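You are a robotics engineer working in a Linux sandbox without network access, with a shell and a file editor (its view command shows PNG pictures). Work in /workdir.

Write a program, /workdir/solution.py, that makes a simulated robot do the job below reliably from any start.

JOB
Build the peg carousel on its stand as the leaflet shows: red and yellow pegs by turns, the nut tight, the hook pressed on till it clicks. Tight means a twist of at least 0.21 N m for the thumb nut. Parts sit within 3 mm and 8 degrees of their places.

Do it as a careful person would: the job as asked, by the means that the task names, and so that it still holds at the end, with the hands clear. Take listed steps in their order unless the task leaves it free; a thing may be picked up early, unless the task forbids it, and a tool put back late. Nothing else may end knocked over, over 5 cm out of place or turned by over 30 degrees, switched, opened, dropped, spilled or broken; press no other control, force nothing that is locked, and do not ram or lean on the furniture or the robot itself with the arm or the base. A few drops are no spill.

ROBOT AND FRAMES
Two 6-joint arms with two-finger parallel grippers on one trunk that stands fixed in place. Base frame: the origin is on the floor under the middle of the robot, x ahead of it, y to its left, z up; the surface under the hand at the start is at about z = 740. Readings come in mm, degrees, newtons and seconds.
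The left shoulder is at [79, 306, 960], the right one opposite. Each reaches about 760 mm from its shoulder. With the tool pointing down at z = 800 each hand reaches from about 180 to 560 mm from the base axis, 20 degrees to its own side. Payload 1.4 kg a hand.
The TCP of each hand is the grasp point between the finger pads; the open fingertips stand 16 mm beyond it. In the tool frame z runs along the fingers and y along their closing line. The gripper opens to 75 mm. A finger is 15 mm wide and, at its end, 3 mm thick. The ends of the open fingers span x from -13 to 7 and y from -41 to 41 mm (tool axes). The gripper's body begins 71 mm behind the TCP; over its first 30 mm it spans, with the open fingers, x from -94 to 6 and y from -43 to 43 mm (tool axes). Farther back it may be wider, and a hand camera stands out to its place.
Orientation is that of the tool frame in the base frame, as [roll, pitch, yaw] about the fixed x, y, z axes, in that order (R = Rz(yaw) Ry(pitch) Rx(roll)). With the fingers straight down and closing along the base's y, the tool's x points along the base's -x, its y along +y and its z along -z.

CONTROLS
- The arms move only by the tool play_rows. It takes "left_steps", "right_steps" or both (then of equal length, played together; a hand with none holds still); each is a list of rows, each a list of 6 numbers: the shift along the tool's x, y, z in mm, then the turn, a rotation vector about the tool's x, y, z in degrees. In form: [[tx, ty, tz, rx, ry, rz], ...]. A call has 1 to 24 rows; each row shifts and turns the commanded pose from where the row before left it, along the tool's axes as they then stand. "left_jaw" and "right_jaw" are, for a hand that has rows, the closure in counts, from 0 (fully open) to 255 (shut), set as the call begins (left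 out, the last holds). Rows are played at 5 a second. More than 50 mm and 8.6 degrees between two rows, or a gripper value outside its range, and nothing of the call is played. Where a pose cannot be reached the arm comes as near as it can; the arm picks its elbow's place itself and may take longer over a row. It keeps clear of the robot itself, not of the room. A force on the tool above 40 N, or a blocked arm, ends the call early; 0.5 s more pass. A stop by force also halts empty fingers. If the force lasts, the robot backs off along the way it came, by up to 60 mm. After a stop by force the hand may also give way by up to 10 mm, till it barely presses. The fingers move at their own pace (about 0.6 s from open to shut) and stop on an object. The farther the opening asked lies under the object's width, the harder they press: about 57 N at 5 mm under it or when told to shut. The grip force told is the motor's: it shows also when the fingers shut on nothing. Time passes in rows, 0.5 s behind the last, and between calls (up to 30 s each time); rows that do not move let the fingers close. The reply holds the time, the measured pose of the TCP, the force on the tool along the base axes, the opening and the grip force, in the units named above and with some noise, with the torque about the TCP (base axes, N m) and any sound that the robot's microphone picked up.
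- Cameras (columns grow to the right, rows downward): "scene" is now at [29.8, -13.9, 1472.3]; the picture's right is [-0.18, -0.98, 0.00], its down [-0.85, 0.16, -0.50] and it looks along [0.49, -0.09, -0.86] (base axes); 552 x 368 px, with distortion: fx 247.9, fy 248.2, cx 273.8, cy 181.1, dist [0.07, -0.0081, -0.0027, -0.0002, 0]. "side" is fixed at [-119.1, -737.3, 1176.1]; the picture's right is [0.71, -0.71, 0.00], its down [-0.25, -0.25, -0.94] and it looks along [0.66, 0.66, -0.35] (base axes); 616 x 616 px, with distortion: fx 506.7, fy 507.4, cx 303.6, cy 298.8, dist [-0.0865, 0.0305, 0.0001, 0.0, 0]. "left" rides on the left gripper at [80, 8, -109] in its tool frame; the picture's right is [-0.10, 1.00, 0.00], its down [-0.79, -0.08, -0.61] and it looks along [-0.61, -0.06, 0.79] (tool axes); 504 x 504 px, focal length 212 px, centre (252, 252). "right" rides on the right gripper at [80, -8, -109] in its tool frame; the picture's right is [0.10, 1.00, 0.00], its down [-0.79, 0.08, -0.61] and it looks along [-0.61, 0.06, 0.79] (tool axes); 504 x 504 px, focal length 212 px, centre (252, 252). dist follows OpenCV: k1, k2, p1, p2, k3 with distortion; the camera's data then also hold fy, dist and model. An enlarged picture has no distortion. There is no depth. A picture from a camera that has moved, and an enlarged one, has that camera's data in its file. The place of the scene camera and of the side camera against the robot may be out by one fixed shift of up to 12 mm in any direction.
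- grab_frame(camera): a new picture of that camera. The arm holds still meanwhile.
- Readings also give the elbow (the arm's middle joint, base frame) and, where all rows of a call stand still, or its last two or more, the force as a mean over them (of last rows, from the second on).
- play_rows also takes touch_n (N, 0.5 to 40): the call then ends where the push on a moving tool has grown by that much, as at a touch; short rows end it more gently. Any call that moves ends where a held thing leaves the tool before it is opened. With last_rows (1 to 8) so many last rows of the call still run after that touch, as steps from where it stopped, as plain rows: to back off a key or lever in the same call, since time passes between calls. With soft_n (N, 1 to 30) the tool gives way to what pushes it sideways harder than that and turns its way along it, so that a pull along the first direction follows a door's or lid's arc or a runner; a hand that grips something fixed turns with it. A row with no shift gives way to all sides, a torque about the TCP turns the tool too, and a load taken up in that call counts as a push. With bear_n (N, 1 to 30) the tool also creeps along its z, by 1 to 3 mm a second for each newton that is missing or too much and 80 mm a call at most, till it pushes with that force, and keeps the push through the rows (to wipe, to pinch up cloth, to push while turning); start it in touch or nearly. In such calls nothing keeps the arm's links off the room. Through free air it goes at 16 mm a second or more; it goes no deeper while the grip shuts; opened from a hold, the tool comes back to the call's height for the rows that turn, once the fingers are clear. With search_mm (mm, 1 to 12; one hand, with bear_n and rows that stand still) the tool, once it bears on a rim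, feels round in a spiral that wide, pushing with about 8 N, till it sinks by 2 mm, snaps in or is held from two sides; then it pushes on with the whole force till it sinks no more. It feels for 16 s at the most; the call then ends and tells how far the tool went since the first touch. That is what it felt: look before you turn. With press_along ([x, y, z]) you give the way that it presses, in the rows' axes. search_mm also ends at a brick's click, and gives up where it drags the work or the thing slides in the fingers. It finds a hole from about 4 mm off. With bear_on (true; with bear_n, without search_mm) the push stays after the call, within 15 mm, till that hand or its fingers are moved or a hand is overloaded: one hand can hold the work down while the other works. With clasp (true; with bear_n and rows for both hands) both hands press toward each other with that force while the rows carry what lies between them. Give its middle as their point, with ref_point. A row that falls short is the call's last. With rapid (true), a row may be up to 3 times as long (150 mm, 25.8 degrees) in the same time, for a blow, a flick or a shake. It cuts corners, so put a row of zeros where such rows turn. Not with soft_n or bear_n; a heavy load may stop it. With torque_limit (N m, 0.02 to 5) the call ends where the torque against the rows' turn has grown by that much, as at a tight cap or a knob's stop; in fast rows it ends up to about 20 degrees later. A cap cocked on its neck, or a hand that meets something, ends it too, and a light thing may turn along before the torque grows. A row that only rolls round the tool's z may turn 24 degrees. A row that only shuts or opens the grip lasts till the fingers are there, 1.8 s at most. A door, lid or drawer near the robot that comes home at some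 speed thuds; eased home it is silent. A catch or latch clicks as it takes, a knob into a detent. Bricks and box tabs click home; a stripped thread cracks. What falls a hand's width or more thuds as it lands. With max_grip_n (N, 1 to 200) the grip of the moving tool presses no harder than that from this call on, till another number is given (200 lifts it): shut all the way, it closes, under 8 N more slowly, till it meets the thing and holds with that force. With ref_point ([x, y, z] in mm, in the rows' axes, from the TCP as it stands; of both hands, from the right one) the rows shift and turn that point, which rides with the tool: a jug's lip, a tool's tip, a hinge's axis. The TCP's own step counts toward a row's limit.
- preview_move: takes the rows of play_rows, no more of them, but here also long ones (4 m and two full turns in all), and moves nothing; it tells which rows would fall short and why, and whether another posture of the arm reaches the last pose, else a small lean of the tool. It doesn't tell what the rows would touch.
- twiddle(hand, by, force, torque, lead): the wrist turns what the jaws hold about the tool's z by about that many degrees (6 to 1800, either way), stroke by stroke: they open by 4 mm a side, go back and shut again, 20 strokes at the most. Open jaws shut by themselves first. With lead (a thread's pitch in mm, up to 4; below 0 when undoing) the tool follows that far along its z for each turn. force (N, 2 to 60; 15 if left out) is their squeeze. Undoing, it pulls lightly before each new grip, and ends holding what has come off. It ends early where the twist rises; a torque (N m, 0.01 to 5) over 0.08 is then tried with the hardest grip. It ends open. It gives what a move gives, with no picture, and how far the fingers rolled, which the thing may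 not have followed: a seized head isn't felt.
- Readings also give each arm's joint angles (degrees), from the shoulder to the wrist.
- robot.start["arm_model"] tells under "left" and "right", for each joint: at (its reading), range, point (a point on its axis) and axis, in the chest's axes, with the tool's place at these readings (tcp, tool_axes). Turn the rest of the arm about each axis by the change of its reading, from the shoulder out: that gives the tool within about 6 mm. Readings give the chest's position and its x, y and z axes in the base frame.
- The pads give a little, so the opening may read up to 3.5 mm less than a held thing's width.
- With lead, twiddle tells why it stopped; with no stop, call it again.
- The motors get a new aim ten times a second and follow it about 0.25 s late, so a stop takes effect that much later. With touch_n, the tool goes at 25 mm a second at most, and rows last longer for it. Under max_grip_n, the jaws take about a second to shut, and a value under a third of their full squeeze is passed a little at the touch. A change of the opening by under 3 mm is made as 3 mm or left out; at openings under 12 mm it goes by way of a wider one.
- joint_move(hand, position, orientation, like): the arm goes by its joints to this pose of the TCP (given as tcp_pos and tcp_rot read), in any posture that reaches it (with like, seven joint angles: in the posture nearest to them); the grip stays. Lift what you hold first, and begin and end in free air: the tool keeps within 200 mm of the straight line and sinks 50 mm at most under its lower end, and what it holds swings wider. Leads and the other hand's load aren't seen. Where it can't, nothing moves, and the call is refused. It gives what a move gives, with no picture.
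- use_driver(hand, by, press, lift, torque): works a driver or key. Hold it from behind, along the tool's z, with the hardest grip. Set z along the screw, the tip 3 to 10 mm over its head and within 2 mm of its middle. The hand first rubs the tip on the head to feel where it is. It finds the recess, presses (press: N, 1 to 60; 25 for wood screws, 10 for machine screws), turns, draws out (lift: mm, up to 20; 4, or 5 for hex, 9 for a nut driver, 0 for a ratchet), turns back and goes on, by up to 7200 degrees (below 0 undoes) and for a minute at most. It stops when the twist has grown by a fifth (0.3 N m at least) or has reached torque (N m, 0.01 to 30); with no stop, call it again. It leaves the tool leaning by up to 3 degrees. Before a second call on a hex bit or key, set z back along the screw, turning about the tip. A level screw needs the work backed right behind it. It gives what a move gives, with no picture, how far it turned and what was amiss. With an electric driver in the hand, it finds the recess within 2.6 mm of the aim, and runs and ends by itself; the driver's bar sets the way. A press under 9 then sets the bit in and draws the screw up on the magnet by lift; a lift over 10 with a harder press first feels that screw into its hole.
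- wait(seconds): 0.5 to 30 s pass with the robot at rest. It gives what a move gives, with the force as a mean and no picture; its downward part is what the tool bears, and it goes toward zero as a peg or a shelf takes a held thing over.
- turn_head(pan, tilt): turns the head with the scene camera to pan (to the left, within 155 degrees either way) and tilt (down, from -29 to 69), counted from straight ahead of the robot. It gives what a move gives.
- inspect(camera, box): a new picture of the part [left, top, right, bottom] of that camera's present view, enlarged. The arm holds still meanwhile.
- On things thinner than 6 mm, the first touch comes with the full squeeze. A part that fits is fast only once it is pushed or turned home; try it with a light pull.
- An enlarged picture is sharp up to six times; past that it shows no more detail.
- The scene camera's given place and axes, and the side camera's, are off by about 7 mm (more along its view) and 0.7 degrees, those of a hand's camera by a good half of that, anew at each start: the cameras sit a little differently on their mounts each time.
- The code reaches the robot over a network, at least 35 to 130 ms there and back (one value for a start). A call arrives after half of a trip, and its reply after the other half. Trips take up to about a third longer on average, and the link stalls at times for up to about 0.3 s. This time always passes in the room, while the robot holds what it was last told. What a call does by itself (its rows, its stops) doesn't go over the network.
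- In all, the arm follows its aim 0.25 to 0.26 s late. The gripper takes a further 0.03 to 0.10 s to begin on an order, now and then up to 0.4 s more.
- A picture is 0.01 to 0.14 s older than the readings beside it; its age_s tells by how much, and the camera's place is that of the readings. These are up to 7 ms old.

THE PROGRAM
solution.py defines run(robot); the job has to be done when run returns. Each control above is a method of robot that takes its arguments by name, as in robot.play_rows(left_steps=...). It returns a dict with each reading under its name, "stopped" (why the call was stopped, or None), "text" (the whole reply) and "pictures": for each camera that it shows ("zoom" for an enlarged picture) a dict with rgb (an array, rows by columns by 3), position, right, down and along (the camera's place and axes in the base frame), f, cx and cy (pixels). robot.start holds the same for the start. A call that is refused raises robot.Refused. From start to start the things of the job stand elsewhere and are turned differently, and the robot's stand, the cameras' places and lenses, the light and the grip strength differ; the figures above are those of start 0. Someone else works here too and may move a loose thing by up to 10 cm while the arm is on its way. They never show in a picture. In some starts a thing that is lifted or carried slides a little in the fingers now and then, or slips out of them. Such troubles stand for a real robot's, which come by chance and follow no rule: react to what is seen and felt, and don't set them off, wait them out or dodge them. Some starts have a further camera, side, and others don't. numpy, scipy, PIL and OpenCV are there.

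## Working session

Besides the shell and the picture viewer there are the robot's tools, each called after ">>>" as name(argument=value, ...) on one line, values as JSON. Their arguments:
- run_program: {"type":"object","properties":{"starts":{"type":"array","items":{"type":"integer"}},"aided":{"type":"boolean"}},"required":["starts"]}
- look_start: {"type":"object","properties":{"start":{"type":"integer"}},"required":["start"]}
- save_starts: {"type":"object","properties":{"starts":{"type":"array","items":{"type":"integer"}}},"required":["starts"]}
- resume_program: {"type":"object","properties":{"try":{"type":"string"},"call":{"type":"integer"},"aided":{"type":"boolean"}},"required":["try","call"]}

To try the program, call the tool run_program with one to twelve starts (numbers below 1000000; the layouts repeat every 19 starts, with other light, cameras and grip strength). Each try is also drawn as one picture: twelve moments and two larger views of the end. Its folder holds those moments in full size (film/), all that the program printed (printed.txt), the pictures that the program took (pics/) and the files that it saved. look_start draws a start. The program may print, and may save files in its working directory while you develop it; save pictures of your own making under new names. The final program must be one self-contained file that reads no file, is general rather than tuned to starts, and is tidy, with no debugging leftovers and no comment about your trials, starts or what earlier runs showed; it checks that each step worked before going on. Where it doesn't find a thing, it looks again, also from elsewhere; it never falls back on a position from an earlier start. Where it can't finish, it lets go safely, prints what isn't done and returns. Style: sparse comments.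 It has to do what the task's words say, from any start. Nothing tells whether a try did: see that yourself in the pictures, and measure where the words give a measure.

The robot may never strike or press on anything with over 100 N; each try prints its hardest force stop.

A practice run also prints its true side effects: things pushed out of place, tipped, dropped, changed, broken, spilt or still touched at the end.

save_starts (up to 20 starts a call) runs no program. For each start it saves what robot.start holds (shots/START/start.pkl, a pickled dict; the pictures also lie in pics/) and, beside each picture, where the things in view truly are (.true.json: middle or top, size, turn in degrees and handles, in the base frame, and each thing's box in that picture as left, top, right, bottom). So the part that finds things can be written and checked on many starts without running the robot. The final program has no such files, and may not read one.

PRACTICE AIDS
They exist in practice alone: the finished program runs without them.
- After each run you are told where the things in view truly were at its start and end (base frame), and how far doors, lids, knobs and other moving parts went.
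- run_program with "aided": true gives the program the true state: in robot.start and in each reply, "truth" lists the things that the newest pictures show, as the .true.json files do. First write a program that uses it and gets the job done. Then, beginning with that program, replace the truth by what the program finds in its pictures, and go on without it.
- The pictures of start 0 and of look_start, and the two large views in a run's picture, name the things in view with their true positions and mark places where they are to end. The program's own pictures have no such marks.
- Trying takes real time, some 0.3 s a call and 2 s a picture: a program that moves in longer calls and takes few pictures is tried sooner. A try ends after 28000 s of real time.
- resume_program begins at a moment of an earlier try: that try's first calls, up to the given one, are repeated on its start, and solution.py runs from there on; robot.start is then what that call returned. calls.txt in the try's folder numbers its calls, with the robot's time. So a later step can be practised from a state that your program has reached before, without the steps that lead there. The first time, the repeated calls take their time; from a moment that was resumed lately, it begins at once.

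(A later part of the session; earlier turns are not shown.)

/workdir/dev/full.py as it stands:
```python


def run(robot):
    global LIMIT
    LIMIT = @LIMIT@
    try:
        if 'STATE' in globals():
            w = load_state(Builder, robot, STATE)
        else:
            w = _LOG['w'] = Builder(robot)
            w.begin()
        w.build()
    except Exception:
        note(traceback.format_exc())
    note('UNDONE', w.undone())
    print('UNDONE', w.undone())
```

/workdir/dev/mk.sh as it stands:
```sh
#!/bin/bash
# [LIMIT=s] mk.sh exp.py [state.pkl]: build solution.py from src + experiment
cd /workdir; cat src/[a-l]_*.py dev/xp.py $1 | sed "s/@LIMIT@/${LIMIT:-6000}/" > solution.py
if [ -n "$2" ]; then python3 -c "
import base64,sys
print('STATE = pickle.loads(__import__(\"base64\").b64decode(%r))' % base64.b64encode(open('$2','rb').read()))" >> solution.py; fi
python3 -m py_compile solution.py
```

```bash
cd /workdir; LIMIT=5400 dev/mk.sh dev/full.py; cat dev/xp.py
```

```text
import pickle, traceback
np.set_printoptions(precision=2, suppress=True, linewidth=200)
_T0, LIMIT = time.time(), 9999
_LOG = {'f': None, 'n': 0, 'rig': None}


def note(*a, view=None, bodies=(), views=()):
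    if _LOG['f'] is None:
        _LOG['f'] = open('out.txt', 'w')
    tag = ''
    for view in [view] * (view is not None) + list(views):
        _LOG['n'] += 1
        tag += ' [v%03d]' % _LOG['n']
        im = np.clip(view.rgb, 0, 255).astype(np.uint8)[..., ::-1].copy()
        names = {id(s): k for k, s in dict(SHAPES, STAND=STAND, HUB=HUB, PALM=PALM, F1=FINGERS[1], F0=FINGERS[-1], CAMERA=CAMERA).items()}
        pickle.dump(dict(jpg=cv2.imencode('.jpg', im, [1, 96])[1], f=view.f, c=view.c, T=view.T, gains=view.gains,
                         blind=[(names[id(s)], T) for s, T in view.blind], others=[(names[id(s)], T) for s, T in view.others],
                         world=[(names[id(s)], T) for s, T in _LOG['w'].world.bodies()] if _LOG['w'].world else [], bodies=[(names[id(s)], T) for s, T in bodies]),
                    open('v%03d.pkl' % _LOG['n'], 'wb'))
    rig = _LOG['rig']
    print('%d %.0fs' % (rig.count, getattr(rig, 'last', {}).get('time_s', 0)) if rig else '', *a, tag, file=_LOG['f'], flush=True)


_call = Rig.call


def _counted(self, name, **k):
    _LOG['rig'] = self
    self.count = getattr(self, 'count', 0) + 1
    t0 = time.time()
    r = _call(self, name, **k)
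    if 'c' not in _LOG:
        _LOG['c'] = open('calls.pkl', 'wb')
    pickle.dump(dict(n=self.count, name=name, k=k, t0=t0, t1=time.time(), aim={h: a.aim for h, a in self.arms.items()},
                     r={a: b for a, b in r.items() if a != 'pictures'}), _LOG['c'])
    _LOG['c'].flush()
    if 'left_tcp_pos' in r:
        self.last = r
    odd = [l for l in r.get('text', '').split('\n') if any(x in l.lower() for x in ('sound', 'click', 'thud', 'short', 'crack', 'hear'))]
    if r.get('stopped') or odd:
        note('!!', name, r.get('stopped'), odd)
    return r


Rig.call = _counted


def save_state(w):
    st = dict(kit=w.rig.kit, frame=w.frame, scene=(w.scene.T, w.scene.gains), hub=w.world.hub, clutter=[s.points for s in w.world.clutter[:-1]],
              parts=[dict((k, v) for k, v in p.__dict__.items() if k != 'shape') for p in w.world.parts], count=w.rig.count, failed=w.planner.failed,
              reply={k: v for k, v in w.rig.last.items() if k != 'pictures'},
              extra={k: v for k, v in w.__dict__.items() if isinstance(v, (int, float, bool, str, set))},
              arms={h: dict(cal=a.cal.__dict__, held=w.world.parts.index(a.held) if a.held else None,
                            rest={k: v for k, v in a.__dict__.items() if k not in ('cal', 'held', 'rig')}) for h, a in w.arms.items()})
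    pickle.dump(st, open('state%04d.pkl' % w.rig.count, 'wb'))
    note('STATE', w.rig.count, 'real %.0f' % (time.time() - _T0))
    if time.time() - _T0 > LIMIT:
        raise TimeoutError


def load_state(cls, robot, st):
    class Fake:
        start = dict(st['reply'], pictures={h: dict(right=EX, down=EY, along=EZ, position=ORIGIN, f=1, cx=1, cy=1, rgb=np.zeros((2, 2, 3))) for h in HANDS + ('scene',)})
    w = cls(Fake)
    w.rig.robot, w.rig.kit, w.frame, w.rig.count, w.rig.last = robot, st['kit'], st['frame'], st['count'], st['reply']
    w.__dict__.update(st['extra'])
    w.scene = type('S', (), dict(T=st['scene'][0], gains=st['scene'][1]))
    w.world = World(st['kit'], [Solid(p, PLAIN) for p in st['clutter']])
    w.world.hub = st['hub']
    w.planner = Planner(w.arms, w.world)
    w.planner.failed = st['failed']
    _LOG['w'] = w
    for d in st['parts']:
        p = Part(d['kind'], STILL)
        p.__dict__.update(d)
        w.world.parts.append(p)
    for h, d in st['arms'].items():
        a = w.arms[h]
        a.__dict__.update(d['rest'])
        a.cal.__dict__.update(d['cal'])
        a.held = None if d['held'] is None else w.world.parts[d['held']]
    _LOG['rig'] = w.rig
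    return w
```

>>> run_program(starts=[0,3,4,6,7,9,11,12,17,8,10,13], aided=true)

```text
start 0: the program ran to its end; ended at 2065 s after 1399 calls; force stops 0; side effects: none; picture: runs/029_start0/film.png
truly, at the start (base frame, mm): carousel arm middle [470.0, 165.0, 755.0], turned 10.0 degrees; carousel arm middle [483.0, 28.0, 755.0], turned -145.0 degrees; carousel arm middle [469.0, 256.0, 755.0], turned -5.0 degrees; carousel arm middle [563.0, 166.0, 763.0], turned -90.0 degrees; carousel arm middle [645.0, 45.0, 755.0], turned 10.0 degrees; carousel arm middle [703.0, 194.0, 759.0], turned 171.0 degrees; hub cover middle [656.0, -406.0, 757.0], turned 117.0 degrees; red hanging peg middle [484.0, -290.0, 786.0], turned 47.0 degrees; red hanging peg middle [505.0, -370.0, 787.0], turned -90.0 degrees; red hanging peg middle [538.0, -471.0, 781.0], turned 113.0 degrees; yellow hanging peg middle [435.0, -320.0, 787.0], turned -90.0 degrees; yellow hanging peg middle [415.0, -414.0, 786.0], turned -43.0 degrees; yellow hanging peg middle [433.0, -481.0, 781.0], turned -95.0 degrees; thumb nut middle [618.0, -190.0, 754.0], turned 139.0 degrees; swivel hook middle [580.0, -300.0, 789.0], turned -90.0 degrees; carousel hub middle [560.0, -100.0, 828.0], turned -90.0 degrees
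truly, at the end (base frame, mm): carousel arm middle [559.0, -179.0, 811.0], turned -91.0 degrees; carousel arm middle [629.0, -62.0, 811.0], turned 30.0 degrees; carousel arm middle [626.0, -142.0, 811.0], turned -33.0 degrees; carousel arm middle [561.0, -22.0, 811.0], turned 90.0 degrees; carousel arm middle [491.0, -138.0, 811.0], turned -151.0 degrees; carousel arm middle [492.0, -60.0, 811.0], turned 150.0 degrees; hub cover middle [560.0, -101.0, 830.0], turned 27.0 degrees; red hanging peg middle [559.0, -223.0, 800.0], turned 89.0 degrees; red hanging peg middle [667.0, -39.0, 800.0], turned -150.0 degrees; red hanging peg middle [454.0, -38.0, 800.0], turned 150.0 degrees; yellow hanging peg middle [561.0, 24.0, 800.0], turned -89.0 degrees; yellow hanging peg middle [665.0, -166.0, 800.0], turned -34.0 degrees; yellow hanging peg middle [452.0, -159.0, 800.0], turned 29.0 degrees; thumb nut middle [560.0, -100.0, 843.0], turned 177.0 degrees; swivel hook middle [560.0, -100.0, 891.0], turned -170.0 degrees
UNDONE []

start 3: the program ran to its end; ended at 1442 s after 967 calls; force stops 0; side effects: none; picture: runs/029_start3/film.png
truly, at the start (base frame, mm): carousel arm middle [376.0, 141.0, 755.0], turned -179.0 degrees; carousel arm middle [539.0, 372.0, 755.0], turned 1.0 degrees; carousel arm middle [467.0, 266.0, 763.0], turned -90.0 degrees; carousel arm middle [674.0, 322.0, 750.0], turned 112.0 degrees; carousel arm middle [381.0, 278.0, 763.0], turned 151.0 degrees; carousel arm middle [597.0, 145.0, 755.0], turned -137.0 degrees; hub cover middle [648.0, -304.0, 757.0], turned -160.0 degrees; red hanging peg middle [436.0, -168.0, 781.0], turned -150.0 degrees; red hanging peg middle [499.0, -279.0, 781.0], turned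 83.0 degrees; red hanging peg middle [502.0, -360.0, 781.0], turned 97.0 degrees; yellow hanging peg middle [368.0, -191.0, 787.0], turned 101.0 degrees; yellow hanging peg middle [385.0, -270.0, 787.0], turned -90.0 degrees; yellow hanging peg middle [387.0, -367.0, 781.0], turned 171.0 degrees; thumb nut middle [552.0, -213.0, 754.0], turned 174.0 degrees; swivel hook middle [519.0, -135.0, 756.0], turned -33.0 degrees
truly, at the end (base frame, mm): carousel arm middle [578.0, 40.0, 811.0], turned 31.0 degrees; carousel arm middle [509.0, -79.0, 811.0], turned -91.0 degrees; carousel arm middle [578.0, -39.0, 811.0], turned -29.0 degrees; carousel arm middle [442.0, -40.0, 811.0], turned -149.0 degrees; carousel arm middle [509.0, 78.0, 811.0], turned 91.0 degrees; carousel arm middle [442.0, 38.0, 811.0], turned 151.0 degrees; hub cover middle [510.0, 0.0, 830.0], turned 151.0 degrees; red hanging peg middle [616.0, 63.0, 800.0], turned -150.0 degrees; red hanging peg middle [508.0, -124.0, 800.0], turned 90.0 degrees; red hanging peg middle [402.0, 60.0, 800.0], turned 151.0 degrees; yellow hanging peg middle [404.0, -63.0, 800.0], turned -150.0 degrees; yellow hanging peg middle [617.0, -61.0, 800.0], turned -29.0 degrees; yellow hanging peg middle [508.0, 123.0, 800.0], turned -89.0 degrees; thumb nut middle [510.0, 0.0, 843.0], turned -162.0 degrees; swivel hook middle [510.0, 0.0, 891.0], turned 150.0 degrees
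UNDONE []

start 4: the program ran to its end; ended at 1921 s after 1267 calls; force stops 0; side effects: none; picture: runs/029_start4/film.png
truly, at the start (base frame, mm): carousel arm middle [388.0, 225.0, 755.0], turned -98.0 degrees; carousel arm middle [642.0, 404.0, 752.0], turned -3.0 degrees; carousel arm middle [436.0, 184.0, 755.0], turned 91.0 degrees; carousel arm middle [605.0, 161.0, 755.0], turned 63.0 degrees; carousel arm middle [504.0, 364.0, 762.0], turned -57.0 degrees; carousel arm middle [386.0, 408.0, 755.0], turned 178.0 degrees; hub cover middle [565.0, -266.0, 757.0], turned 50.0 degrees; red hanging peg middle [494.0, -148.0, 781.0], turned -29.0 degrees; red hanging peg middle [455.0, -220.0, 787.0], turned -90.0 degrees; red hanging peg middle [455.0, -270.0, 787.0], turned -90.0 degrees; yellow hanging peg middle [400.0, -184.0, 786.0], turned 90.0 degrees; yellow hanging peg middle [385.0, -220.0, 787.0], turned -90.0 degrees; yellow hanging peg middle [370.0, -333.0, 781.0], turned -99.0 degrees; thumb nut middle [569.0, -40.0, 754.0], turned 88.0 degrees; swivel hook middle [530.0, -94.0, 756.0], turned -66.0 degrees; carousel hub middle [510.0, 50.0, 828.0], turned -90.0 degrees
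truly, at the end (base frame, mm): carousel arm middle [577.0, 10.0, 811.0], turned -30.0 degrees; carousel arm middle [441.0, 12.0, 811.0], turned -151.0 degrees; carousel arm middle [578.0, 89.0, 811.0], turned 30.0 degrees; carousel arm middle [442.0, 89.0, 811.0], turned 151.0 degrees; carousel arm middle [507.0, -28.0, 811.0], turned -92.0 degrees; carousel arm middle [511.0, 129.0, 811.0], turned 90.0 degrees; hub cover middle [510.0, 50.0, 830.0], turned 48.0 degrees; red hanging peg middle [505.0, -73.0, 800.0], turned 88.0 degrees; red hanging peg middle [617.0, 111.0, 800.0], turned -150.0 degrees; red hanging peg middle [403.0, 111.0, 800.0], turned -29.0 degrees; yellow hanging peg middle [510.0, 174.0, 800.0], turned 90.0 degrees; yellow hanging peg middle [617.0, -13.0, 800.0], turned 151.0 degrees; yellow hanging peg middle [402.0, -11.0, 800.0], turned -151.0 degrees; thumb nut middle [510.0, 50.0, 843.0], turned 4.0 degrees; swivel hook middle [510.0, 50.0, 891.0], turned -148.0 degrees
UNDONE []

start 6: the program ran to its end; ended at 1594 s after 1084 calls; force stops 0; side effects: none; picture: runs/029_start6/film.png
truly, at the start (base frame, mm): carousel arm middle [510.0, 420.0, 755.0], turned -171.0 degrees; carousel arm middle [504.0, 193.0, 755.0], turned -176.0 degrees; carousel arm middle [614.0, 175.0, 755.0], turned -87.0 degrees; carousel arm middle [413.0, 298.0, 763.0], turned 81.0 degrees; carousel arm middle [559.0, 316.0, 763.0], turned -90.0 degrees; carousel arm middle [671.0, 397.0, 753.0], turned 61.0 degrees; hub cover middle [616.0, -182.0, 757.0], turned 176.0 degrees; red hanging peg middle [475.0, -56.0, 781.0], turned -139.0 degrees; red hanging peg middle [455.0, -220.0, 787.0], turned -90.0 degrees; red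 hanging peg middle [455.0, -270.0, 787.0], turned -90.0 degrees; yellow hanging peg middle [410.0, -87.0, 781.0], turned -50.0 degrees; yellow hanging peg middle [385.0, -220.0, 787.0], turned -90.0 degrees; yellow hanging peg middle [385.0, -270.0, 787.0], turned -90.0 degrees; thumb nut middle [593.0, -78.0, 754.0], turned -113.0 degrees; swivel hook middle [518.0, -175.0, 756.0], turned 34.0 degrees
truly, at the end (base frame, mm): carousel arm middle [510.0, 129.0, 811.0], turned 90.0 degrees; carousel arm middle [578.0, 89.0, 811.0], turned 30.0 degrees; carousel arm middle [443.0, 91.0, 811.0], turned 149.0 degrees; carousel arm middle [577.0, 9.0, 811.0], turned -31.0 degrees; carousel arm middle [508.0, -28.0, 811.0], turned -91.0 degrees; carousel arm middle [442.0, 11.0, 811.0], turned -149.0 degrees; hub cover middle [510.0, 49.0, 830.0], turned 24.0 degrees; red hanging peg middle [617.0, 111.0, 800.0], turned -151.0 degrees; red hanging peg middle [405.0, 114.0, 800.0], turned -31.0 degrees; red hanging peg middle [509.0, -73.0, 800.0], turned -91.0 degrees; yellow hanging peg middle [404.0, -12.0, 800.0], turned 31.0 degrees; yellow hanging peg middle [615.0, -14.0, 800.0], turned -31.0 degrees; yellow hanging peg middle [511.0, 173.0, 800.0], turned -90.0 degrees; thumb nut middle [510.0, 50.0, 843.0], turned -122.0 degrees; swivel hook middle [510.0, 50.0, 891.0], turned 89.0 degrees
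UNDONE []

start 7: the program ran to its end; ended at 2446 s after 1515 calls; force stops 0; side effects: ct tee on the floor; ct tee was pushed out of place; picture: runs/029_start7/film.png
truly, at the start (base frame, mm): carousel arm middle [375.0, 316.0, 763.0], turned -90.0 degrees; carousel arm middle [421.0, 316.0, 763.0], turned -90.0 degrees; carousel arm middle [649.0, 410.0, 752.0], turned -1.0 degrees; carousel arm middle [578.0, 183.0, 755.0], turned 79.0 degrees; carousel arm middle [530.0, 332.0, 760.0], turned -3.0 degrees; carousel arm middle [412.0, 160.0, 755.0], turned 166.0 degrees; hub cover middle [638.0, -228.0, 757.0], turned 93.0 degrees; red hanging peg middle [513.0, -78.0, 781.0], turned -9.0 degrees; red hanging peg middle [527.0, -246.0, 781.0], turned 131.0 degrees; red hanging peg middle [455.0, -270.0, 787.0], turned -90.0 degrees; yellow hanging peg middle [415.0, -128.0, 781.0], turned -179.0 degrees; yellow hanging peg middle [385.0, -220.0, 787.0], turned -90.0 degrees; yellow hanging peg middle [385.0, -270.0, 787.0], turned -90.0 degrees; thumb nut middle [600.0, -150.0, 754.0], turned -90.0 degrees; swivel hook middle [584.0, -91.0, 756.0], turned 31.0 degrees; carousel hub middle [510.0, 50.0, 828.0], turned -90.0 degrees
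truly, at the end (base frame, mm): carousel arm middle [694.0, 363.0, 811.0], turned -34.0 degrees; carousel arm middle [635.0, 486.0, 811.0], turned 86.0 degrees; carousel arm middle [622.0, 329.0, 811.0], turned -95.0 degrees; carousel arm middle [565.0, 454.0, 811.0], turned 143.0 degrees; carousel arm middle [558.0, 373.0, 811.0], turned -154.0 degrees; carousel arm middle [700.0, 442.0, 811.0], turned 26.0 degrees; hub cover middle [630.0, 408.0, 830.0], turned 75.0 degrees; red hanging peg middle [740.0, 462.0, 800.0], turned -154.0 degrees; red hanging peg middle [619.0, 284.0, 800.0], turned 83.0 degrees; red hanging peg middle [529.0, 481.0, 800.0], turned -38.0 degrees; yellow hanging peg middle [518.0, 354.0, 800.0], turned -154.0 degrees; yellow hanging peg middle [514.0, 171.0, 781.0], turned -92.0 degrees; yellow hanging peg middle [486.0, 132.0, 813.0], turned -102.0 degrees; thumb nut middle [629.0, 408.0, 843.0], turned -127.0 degrees; swivel hook middle [629.0, 408.0, 891.0], turned 66.0 degrees; carousel hub middle [629.0, 408.0, 828.0], turned -95.0 degrees
UNDONE ['3 x red not in place', '3 x yellow not in place']

start 9: the program ran to its end; ended at 1823 s after 1165 calls; force stops 1, the hardest at 40 N; side effects: none; picture: runs/029_start9/film.png
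truly, at the start (base frame, mm): carousel arm middle [425.0, 266.0, 763.0], turned -90.0 degrees; carousel arm middle [489.0, 262.0, 763.0], turned 101.0 degrees; carousel arm middle [671.0, 133.0, 755.0], turned 86.0 degrees; carousel arm middle [577.0, 374.0, 755.0], turned 60.0 degrees; carousel arm middle [709.0, 291.0, 752.0], turned -27.0 degrees; carousel arm middle [526.0, 130.0, 755.0], turned 173.0 degrees; hub cover middle [678.0, -295.0, 757.0], turned 2.0 degrees; red hanging peg middle [485.0, -189.0, 787.0], turned 125.0 degrees; red hanging peg middle [548.0, -282.0, 781.0], turned -167.0 degrees; red hanging peg middle [545.0, -344.0, 781.0], turned 131.0 degrees; yellow hanging peg middle [466.0, -238.0, 781.0], turned -157.0 degrees; yellow hanging peg middle [378.0, -286.0, 781.0], turned -176.0 degrees; yellow hanging peg middle [405.0, -372.0, 781.0], turned -142.0 degrees; thumb nut middle [650.0, -200.0, 754.0], turned -90.0 degrees; swivel hook middle [570.0, -117.0, 756.0], turned -54.0 degrees
truly, at the end (base frame, mm): carousel arm middle [627.0, -41.0, 811.0], turned -31.0 degrees; carousel arm middle [628.0, 39.0, 811.0], turned 30.0 degrees; carousel arm middle [492.0, 40.0, 811.0], turned 150.0 degrees; carousel arm middle [492.0, -39.0, 811.0], turned -150.0 degrees; carousel arm middle [559.0, -79.0, 811.0], turned -91.0 degrees; carousel arm middle [561.0, 78.0, 811.0], turned 90.0 degrees; hub cover middle [560.0, 0.0, 830.0], turned -117.0 degrees; red hanging peg middle [454.0, 62.0, 800.0], turned 150.0 degrees; red hanging peg middle [558.0, -124.0, 800.0], turned -90.0 degrees; red hanging peg middle [667.0, 62.0, 800.0], turned -151.0 degrees; yellow hanging peg middle [665.0, -64.0, 800.0], turned 149.0 degrees; yellow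 hanging peg middle [453.0, -62.0, 800.0], turned -150.0 degrees; yellow hanging peg middle [561.0, 123.0, 800.0], turned -91.0 degrees; thumb nut middle [560.0, 0.0, 843.0], turned -114.0 degrees; swivel hook middle [560.0, 0.0, 891.0], turned 88.0 degrees
UNDONE []

start 11: the program ran to its end; ended at 2610 s after 1493 calls; force stops 0; side effects: none; picture: runs/029_start11/film.png
truly, at the start (base frame, mm): carousel arm middle [464.0, 186.0, 755.0], turned -161.0 degrees; carousel arm middle [421.0, 316.0, 763.0], turned -90.0 degrees; carousel arm middle [467.0, 316.0, 763.0], turned -90.0 degrees; carousel arm middle [513.0, 316.0, 763.0], turned -90.0 degrees; carousel arm middle [612.0, 165.0, 755.0], turned -10.0 degrees; carousel arm middle [641.0, 322.0, 750.0], turned -179.0 degrees; hub cover middle [640.0, -265.0, 757.0], turned 86.0 degrees; red hanging peg middle [511.0, -80.0, 781.0], turned -161.0 degrees; red hanging peg middle [492.0, -233.0, 781.0], turned -106.0 degrees; red hanging peg middle [455.0, -270.0, 787.0], turned -90.0 degrees; yellow hanging peg middle [370.0, -73.0, 781.0], turned -156.0 degrees; yellow hanging peg middle [383.0, -224.0, 757.0], turned -98.0 degrees; yellow hanging peg middle [385.0, -270.0, 787.0], turned -90.0 degrees; thumb nut middle [612.0, -94.0, 754.0], turned -139.0 degrees; swivel hook middle [560.0, -173.0, 756.0], turned 75.0 degrees
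truly, at the end (base frame, mm): carousel arm middle [580.0, 78.0, 811.0], turned 30.0 degrees; carousel arm middle [512.0, 118.0, 811.0], turned 90.0 degrees; carousel arm middle [578.0, -1.0, 811.0], turned -32.0 degrees; carousel arm middle [509.0, -39.0, 811.0], turned -92.0 degrees; carousel arm middle [443.0, 0.0, 811.0], turned -149.0 degrees; carousel arm middle [443.0, 78.0, 811.0], turned 151.0 degrees; hub cover middle [512.0, 39.0, 830.0], turned -19.0 degrees; red hanging peg middle [404.0, 101.0, 800.0], turned -29.0 degrees; red hanging peg middle [507.0, -84.0, 800.0], turned -92.0 degrees; red hanging peg middle [618.0, 101.0, 800.0], turned -150.0 degrees; yellow hanging peg middle [404.0, -22.0, 800.0], turned -149.0 degrees; yellow hanging peg middle [397.0, -208.0, 758.0], turned 161.0 degrees; yellow hanging peg middle [512.0, 163.0, 800.0], turned -90.0 degrees; thumb nut middle [511.0, 40.0, 843.0], turned -108.0 degrees; swivel hook middle [511.0, 40.0, 891.0], turned 149.0 degrees; grey work board middle [491.0, 39.0, 775.0], turned -89.0 degrees
UNDONE ['1 x yellow not in place']

start 12: the program ran to its end; ended at 1843 s after 1201 calls; force stops 0; side effects: none; picture: runs/029_start12/film.png
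truly, at the start (base frame, mm): carousel arm middle [425.0, 266.0, 763.0], turned -90.0 degrees; carousel arm middle [471.0, 266.0, 763.0], turned -90.0 degrees; carousel arm middle [539.0, 160.0, 755.0], turned -70.0 degrees; carousel arm middle [657.0, 119.0, 755.0], turned 133.0 degrees; carousel arm middle [588.0, 361.0, 755.0], turned 19.0 degrees; carousel arm middle [720.0, 285.0, 752.0], turned 70.0 degrees; hub cover middle [793.0, -302.0, 748.0], turned 47.0 degrees; red hanging peg middle [503.0, -170.0, 781.0], turned 170.0 degrees; red hanging peg middle [460.0, -267.0, 781.0], turned -90.0 degrees; red hanging peg middle [526.0, -363.0, 781.0], turned -175.0 degrees; yellow hanging peg middle [428.0, -155.0, 781.0], turned 104.0 degrees; yellow hanging peg middle [391.0, -277.0, 781.0], turned -111.0 degrees; yellow hanging peg middle [434.0, -368.0, 781.0], turned 99.0 degrees; thumb nut middle [595.0, -120.0, 754.0], turned -119.0 degrees; swivel hook middle [559.0, -197.0, 757.0], turned 159.0 degrees; carousel hub middle [560.0, 0.0, 828.0], turned -90.0 degrees
truly, at the end (base frame, mm): carousel arm middle [557.0, -78.0, 811.0], turned -92.0 degrees; carousel arm middle [562.0, 79.0, 811.0], turned 89.0 degrees; carousel arm middle [628.0, 38.0, 811.0], turned 30.0 degrees; carousel arm middle [492.0, 40.0, 811.0], turned 150.0 degrees; carousel arm middle [626.0, -42.0, 811.0], turned -32.0 degrees; carousel arm middle [491.0, -38.0, 811.0], turned -151.0 degrees; hub cover middle [560.0, 0.0, 830.0], turned -173.0 degrees; red hanging peg middle [453.0, 62.0, 800.0], turned 150.0 degrees; red hanging peg middle [557.0, -123.0, 800.0], turned -92.0 degrees; red hanging peg middle [667.0, 61.0, 800.0], turned -149.0 degrees; yellow hanging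 peg middle [562.0, 123.0, 800.0], turned 89.0 degrees; yellow hanging peg middle [452.0, -59.0, 800.0], turned -151.0 degrees; yellow hanging peg middle [664.0, -66.0, 800.0], turned -33.0 degrees; thumb nut middle [560.0, 0.0, 843.0], turned 97.0 degrees; swivel hook middle [560.0, 0.0, 891.0], turned 148.0 degrees
UNDONE []

start 17: the program ran to its end; ended at 1716 s after 1074 calls; force stops 0; side effects: none; picture: runs/029_start17/film.png
truly, at the start (base frame, mm): carousel arm middle [275.0, 516.0, 763.0], turned -90.0 degrees; carousel arm middle [366.0, 388.0, 755.0], turned 32.0 degrees; carousel arm middle [367.0, 516.0, 763.0], turned -90.0 degrees; carousel arm middle [524.0, 518.0, 754.0], turned -17.0 degrees; carousel arm middle [447.0, 622.0, 755.0], turned 11.0 degrees; carousel arm middle [483.0, 413.0, 755.0], turned 106.0 degrees; hub cover middle [673.0, 0.0, 748.0], turned 19.0 degrees; red hanging peg middle [331.0, 26.0, 757.0], turned -173.0 degrees; red hanging peg middle [410.0, -49.0, 781.0], turned -59.0 degrees; red hanging peg middle [355.0, -70.0, 787.0], turned -90.0 degrees; yellow hanging peg middle [260.0, 69.0, 781.0], turned 176.0 degrees; yellow hanging peg middle [242.0, -23.0, 781.0], turned -163.0 degrees; yellow hanging peg middle [266.0, -106.0, 786.0], turned -48.0 degrees; thumb nut middle [494.0, 108.0, 754.0], turned -59.0 degrees; swivel hook middle [428.0, 145.0, 756.0], turned 112.0 degrees; carousel hub middle [410.0, 250.0, 828.0], turned -90.0 degrees
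truly, at the end (base frame, mm): carousel arm middle [410.0, 328.0, 811.0], turned 91.0 degrees; carousel arm middle [478.0, 210.0, 811.0], turned -29.0 degrees; carousel arm middle [410.0, 171.0, 811.0], turned -90.0 degrees; carousel arm middle [342.0, 211.0, 811.0], turned -149.0 degrees; carousel arm middle [342.0, 290.0, 811.0], turned 150.0 degrees; carousel arm middle [478.0, 289.0, 811.0], turned 31.0 degrees; hub cover middle [410.0, 249.0, 830.0], turned 37.0 degrees; red hanging peg middle [518.0, 313.0, 800.0], turned -150.0 degrees; red hanging peg middle [303.0, 312.0, 800.0], turned -30.0 degrees; red hanging peg middle [410.0, 127.0, 800.0], turned -90.0 degrees; yellow hanging peg middle [304.0, 188.0, 800.0], turned -149.0 degrees; yellow hanging peg middle [410.0, 374.0, 800.0], turned -90.0 degrees; yellow hanging peg middle [517.0, 188.0, 800.0], turned -29.0 degrees; thumb nut middle [410.0, 250.0, 843.0], turned -120.0 degrees; swivel hook middle [410.0, 250.0, 891.0], turned -109.0 degrees
UNDONE []

start 8: the program ran to its end; ended at 1858 s after 1157 calls; force stops 0; side effects: none; picture: runs/029_start8/film.png
truly, at the start (base frame, mm): carousel arm middle [535.0, 1.0, 755.0], turned -123.0 degrees; carousel arm middle [444.0, 144.0, 763.0], turned -10.0 degrees; carousel arm middle [406.0, 71.0, 755.0], turned -7.0 degrees; carousel arm middle [433.0, 278.0, 753.0], turned 29.0 degrees; carousel arm middle [559.0, 166.0, 763.0], turned -90.0 degrees; carousel arm middle [639.0, 31.0, 755.0], turned -87.0 degrees; hub cover middle [685.0, -368.0, 753.0], turned 87.0 degrees; red hanging peg middle [422.0, -306.0, 781.0], turned 58.0 degrees; red hanging peg middle [468.0, -366.0, 786.0], turned 90.0 degrees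; red hanging peg middle [423.0, -478.0, 781.0], turned 128.0 degrees; yellow hanging peg middle [381.0, -275.0, 781.0], turned 73.0 degrees; yellow hanging peg middle [385.0, -370.0, 787.0], turned -90.0 degrees; yellow hanging peg middle [385.0, -420.0, 787.0], turned -90.0 degrees; thumb nut middle [548.0, -275.0, 754.0], turned -100.0 degrees; swivel hook middle [510.0, -328.0, 756.0], turned 16.0 degrees; carousel hub middle [510.0, -100.0, 828.0], turned -90.0 degrees
truly, at the end (base frame, mm): carousel arm middle [441.0, -138.0, 811.0], turned -150.0 degrees; carousel arm middle [510.0, -179.0, 811.0], turned -89.0 degrees; carousel arm middle [576.0, -141.0, 811.0], turned -32.0 degrees; carousel arm middle [578.0, -62.0, 811.0], turned 29.0 degrees; carousel arm middle [511.0, -22.0, 811.0], turned 89.0 degrees; carousel arm middle [443.0, -59.0, 811.0], turned 149.0 degrees; hub cover middle [509.0, -100.0, 830.0], turned 72.0 degrees; red hanging peg middle [510.0, -224.0, 800.0], turned 91.0 degrees; red hanging peg middle [618.0, -40.0, 800.0], turned 28.0 degrees; red hanging peg middle [404.0, -36.0, 800.0], turned 149.0 degrees; yellow hanging peg middle [614.0, -166.0, 800.0], turned -31.0 degrees; yellow hanging peg middle [402.0, -161.0, 800.0], turned -150.0 degrees; yellow hanging peg middle [512.0, 23.0, 800.0], turned -91.0 degrees; thumb nut middle [509.0, -100.0, 844.0], turned -165.0 degrees; swivel hook middle [509.0, -100.0, 891.0], turned 90.0 degrees
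UNDONE []

start 10: the program ran to its end; ended at 1721 s after 1036 calls; force stops 0; side effects: none; picture: runs/029_start10/film.png
truly, at the start (base frame, mm): carousel arm middle [378.0, 178.0, 761.0], turned -98.0 degrees; carousel arm middle [421.0, 216.0, 763.0], turned -90.0 degrees; carousel arm middle [503.0, 126.0, 755.0], turned 180.0 degrees; carousel arm middle [484.0, 267.0, 760.0], turned 94.0 degrees; carousel arm middle [688.0, 270.0, 752.0], turned 35.0 degrees; carousel arm middle [663.0, 187.0, 757.0], turned 177.0 degrees; hub cover middle [618.0, -338.0, 757.0], turned 34.0 degrees; red hanging peg middle [425.0, -188.0, 781.0], turned 102.0 degrees; red hanging peg middle [428.0, -333.0, 781.0], turned -155.0 degrees; red hanging peg middle [419.0, -383.0, 781.0], turned 30.0 degrees; yellow hanging peg middle [378.0, -206.0, 781.0], turned 169.0 degrees; yellow hanging peg middle [385.0, -308.0, 787.0], turned -87.0 degrees; yellow hanging peg middle [350.0, -395.0, 781.0], turned -128.0 degrees; thumb nut middle [582.0, -162.0, 754.0], turned 170.0 degrees; swivel hook middle [515.0, -168.0, 756.0], turned 67.0 degrees; carousel hub middle [510.0, -50.0, 828.0], turned -90.0 degrees
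truly, at the end (base frame, mm): carousel arm middle [510.0, -128.0, 811.0], turned -90.0 degrees; carousel arm middle [511.0, 29.0, 811.0], turned 90.0 degrees; carousel arm middle [578.0, -11.0, 811.0], turned 30.0 degrees; carousel arm middle [578.0, -90.0, 811.0], turned -30.0 degrees; carousel arm middle [442.0, -88.0, 811.0], turned -151.0 degrees; carousel arm middle [442.0, -10.0, 811.0], turned 150.0 degrees; hub cover middle [511.0, -50.0, 830.0], turned 52.0 degrees; red hanging peg middle [404.0, 13.0, 800.0], turned 150.0 degrees; red hanging peg middle [617.0, 11.0, 800.0], turned -150.0 degrees; red hanging peg middle [510.0, -173.0, 800.0], turned 91.0 degrees; yellow hanging peg middle [402.0, -110.0, 800.0], turned -151.0 degrees; yellow hanging peg middle [616.0, -112.0, 800.0], turned -29.0 degrees; yellow hanging peg middle [511.0, 74.0, 800.0], turned -89.0 degrees; thumb nut middle [510.0, -50.0, 843.0], turned 141.0 degrees; swivel hook middle [510.0, -50.0, 891.0], turned 88.0 degrees
UNDONE []

start 13: the program ran to its end; ended at 1651 s after 1052 calls; force stops 0; side effects: none; picture: runs/029_start13/film.png
truly, at the start (base frame, mm): carousel arm middle [442.0, 217.0, 755.0], turned 88.0 degrees; carousel arm middle [380.0, 428.0, 755.0], turned 36.0 degrees; carousel arm middle [618.0, 362.0, 760.0], turned 6.0 degrees; carousel arm middle [515.0, 412.0, 760.0], turned 82.0 degrees; carousel arm middle [547.0, 250.0, 755.0], turned 35.0 degrees; carousel arm middle [643.0, 284.0, 755.0], turned -88.0 degrees; hub cover middle [621.0, -214.0, 757.0], turned -44.0 degrees; red hanging peg middle [455.0, -120.0, 787.0], turned -90.0 degrees; red hanging peg middle [479.0, -155.0, 781.0], turned 80.0 degrees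; red hanging peg middle [467.0, -210.0, 757.0], turned -88.0 degrees; yellow hanging peg middle [366.0, -74.0, 781.0], turned -30.0 degrees; yellow hanging peg middle [333.0, -184.0, 781.0], turned 5.0 degrees; yellow hanging peg middle [429.0, -215.0, 781.0], turned -73.0 degrees; thumb nut middle [566.0, -4.0, 754.0], turned 94.0 degrees; swivel hook middle [504.0, -99.0, 756.0], turned -53.0 degrees
truly, at the end (base frame, mm): carousel arm middle [578.0, 60.0, 811.0], turned -30.0 degrees; carousel arm middle [509.0, 21.0, 811.0], turned -90.0 degrees; carousel arm middle [443.0, 141.0, 811.0], turned 148.0 degrees; carousel arm middle [511.0, 178.0, 811.0], turned 90.0 degrees; carousel arm middle [579.0, 138.0, 811.0], turned 30.0 degrees; carousel arm middle [442.0, 61.0, 811.0], turned -150.0 degrees; hub cover middle [510.0, 100.0, 830.0], turned -47.0 degrees; red hanging peg middle [509.0, -24.0, 800.0], turned -90.0 degrees; red hanging peg middle [405.0, 164.0, 800.0], turned 148.0 degrees; red hanging peg middle [617.0, 161.0, 800.0], turned 30.0 degrees; yellow hanging peg middle [510.0, 223.0, 800.0], turned -90.0 degrees; yellow hanging peg middle [403.0, 38.0, 800.0], turned 30.0 degrees; yellow hanging peg middle [616.0, 37.0, 800.0], turned -29.0 degrees; thumb nut middle [510.0, 100.0, 843.0], turned 114.0 degrees; swivel hook middle [510.0, 100.0, 891.0], turned -12.0 degrees
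UNDONE []
```

```bash
cd /workdir; for s in 0 3 4 6 7 9 11 12 17 8 10 13; do echo "== $s $(grep STATE runs/029_start$s/out.txt | tail -1)"; grep -E "TROUBLE|!!|Error|poor grip|held back" runs/029_start$s/out.txt | grep -v "click" | cut -c1-150 | head -24; done
```

```text
== 0 1399 2064s STATE 1399 real 4576 
399 647s TROUBLE a arm is not where it was 
561 891s TROUBLE no way on with a arm 
590 932s TROUBLE no way on with a arm 
1042 1539s !! play_rows None ['heard: snap'] 
== 3 967 1442s STATE 967 real 3133 
322 500s TROUBLE a arm is not seen in the fingers 
714 1062s !! play_rows None ['heard: snap'] 
== 4 1267 1919s STATE 1267 real 4269 
206 351s poor grip (np.float64(1.421521051891787), np.float64(7.027346161358668)) [-3.] [41.2] 
873 1343s !! play_rows None ['heard: snap'] 
1061 1636s TROUBLE a red is not where it was 
== 6 1084 1593s STATE 1084 real 3548 
786 1158s !! play_rows None ['heard: snap'] 
== 7 1513 2434s STATE 1513 real 5099 
330 529s TROUBLE the fingers missed a part 
357 565s TROUBLE the fingers missed a part 
390 614s poor grip (np.float64(32.43906209633155), np.float64(170.83159613774058)) [-6.16] [-109.74] 
815 1223s !! play_rows None ['heard: snap'] 
1018 1529s TROUBLE a yellow does not sit 
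1082 1745s TROUBLE the left camera does not find the stand 
1095 1764s TROUBLE the left camera does not find the stand 
1109 1785s TROUBLE a red is not where it was 
1122 1804s TROUBLE the left camera does not find the stand 
1136 1826s TROUBLE the left camera does not find the stand 
1149 1847s TROUBLE the left camera does not find the stand 
1163 1867s TROUBLE the left hand is held back 
1176 1885s TROUBLE the left camera does not find the stand 
1189 1908s TROUBLE the left camera does not find the stand 
1201 1926s TROUBLE the left camera does not find the stand 
1214 1946s TROUBLE the left camera does not find the stand 
1227 1968s TROUBLE the left camera does not find the stand 
1239 1986s TROUBLE the left camera does not find the stand 
1252 2006s TROUBLE the left camera does not find the stand 
1265 2030s TROUBLE the left camera does not find the stand 
1278 2050s TROUBLE the left camera does not find the stand 
1292 2073s TROUBLE the left camera does not find the stand 
1306 2097s TROUBLE the left camera does not find the stand 
1319 2119s TROUBLE the left camera does not find the stand 
== 9 1165 1822s STATE 1165 real 3985 
70 121s TROUBLE a red does not sit 
114 208s TROUBLE a arm is not where it was 
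395 683s TROUBLE no way on with a arm 
399 693s !! play_rows stopped in row 15 (left hand): the force on the tool passed its limit at 40 N (the readings are from after the stop); the comman
401 694s TROUBLE the left hand stopped short: stopped in row 15 (left hand): the force on the tool passed its limit at 40 N (the readings are from aft
502 848s TROUBLE a nut is not where it was 
794 1264s !! play_rows None ['heard: snap'] 
860 1360s !! play_rows stopped in row 6 (right hand): the held thing left the tool; the commanded pose is now the measured one [] 
862 1362s TROUBLE the right hand stopped short: stopped in row 6 (right hand): the held thing left the tool; the commanded pose is now the measured on
== 11 1493 2609s STATE 1493 real 5450 
754 1090s !! play_rows None ['heard: snap'] 
935 1334s TROUBLE the fingers do not get round a yellow 
1350 2170s TROUBLE no free way 
1350 2170s TROUBLE no free way 
1350 2170s TROUBLE no free way 
1350 2170s TROUBLE no free way 
1350 2170s TROUBLE no free way 
1350 2170s TROUBLE no free way 
1350 2170s TROUBLE no free way 
1350 2170s TROUBLE no free way 
1350 2170s TROUBLE no free way 
1350 2170s TROUBLE no free way 
1350 2170s TROUBLE no free way 
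1350 2170s TROUBLE no free way 
1350 2170s TROUBLE no free way 
1350 2170s TROUBLE no free way 
1350 2170s TROUBLE no free way 
1350 2170s TROUBLE no free way 
1350 2170s TROUBLE no free way 
1383 2241s TROUBLE no free way 
1384 2248s TROUBLE no free way 
1384 2248s TROUBLE no free way 
1384 2248s TROUBLE no free way 
1384 2248s TROUBLE no free way 
== 12 1201 1843s STATE 1201 real 4086 
191 365s TROUBLE a arm is not where it was 
318 578s TROUBLE a hand does not see what the other offers 
554 930s held back [ 3.63 -3.67  8.32 -1.19 -1.14 -0.09] 
867 1349s !! play_rows None ['heard: snap'] 
== 17 1074 1715s STATE 1074 real 3716 
436 694s TROUBLE the fingers do not get round a cover 
730 1149s !! play_rows stopped in row 3 (right hand): the arm was blocked; the commanded pose is now the measured one ['heard: snap'] 
== 8 1157 1857s STATE 1157 real 4170 
58 103s TROUBLE the fingers missed a part 
423 716s TROUBLE a arm is not where it was 
446 754s TROUBLE no way on with a arm 
836 1355s !! play_rows stopped in row 3 (right hand): the arm was blocked; the commanded pose is now the measured one ['heard: snap'] 
== 10 1036 1720s STATE 1036 real 3722 
104 233s poor grip (np.float64(1.1375527959345868), np.float64(0.47092542905145246)) [-0.6] [32.92] 
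679 1148s !! play_rows None ['heard: snap'] 
883 1463s TROUBLE a red is not where it was 
== 13 1052 1650s STATE 1052 real 3672 
237 412s poor grip (np.float64(21.498775353154702), np.float64(178.8987871578866)) [-4.] [-104.23] 
674 1092s !! play_rows None ['heard: snap'] 
```

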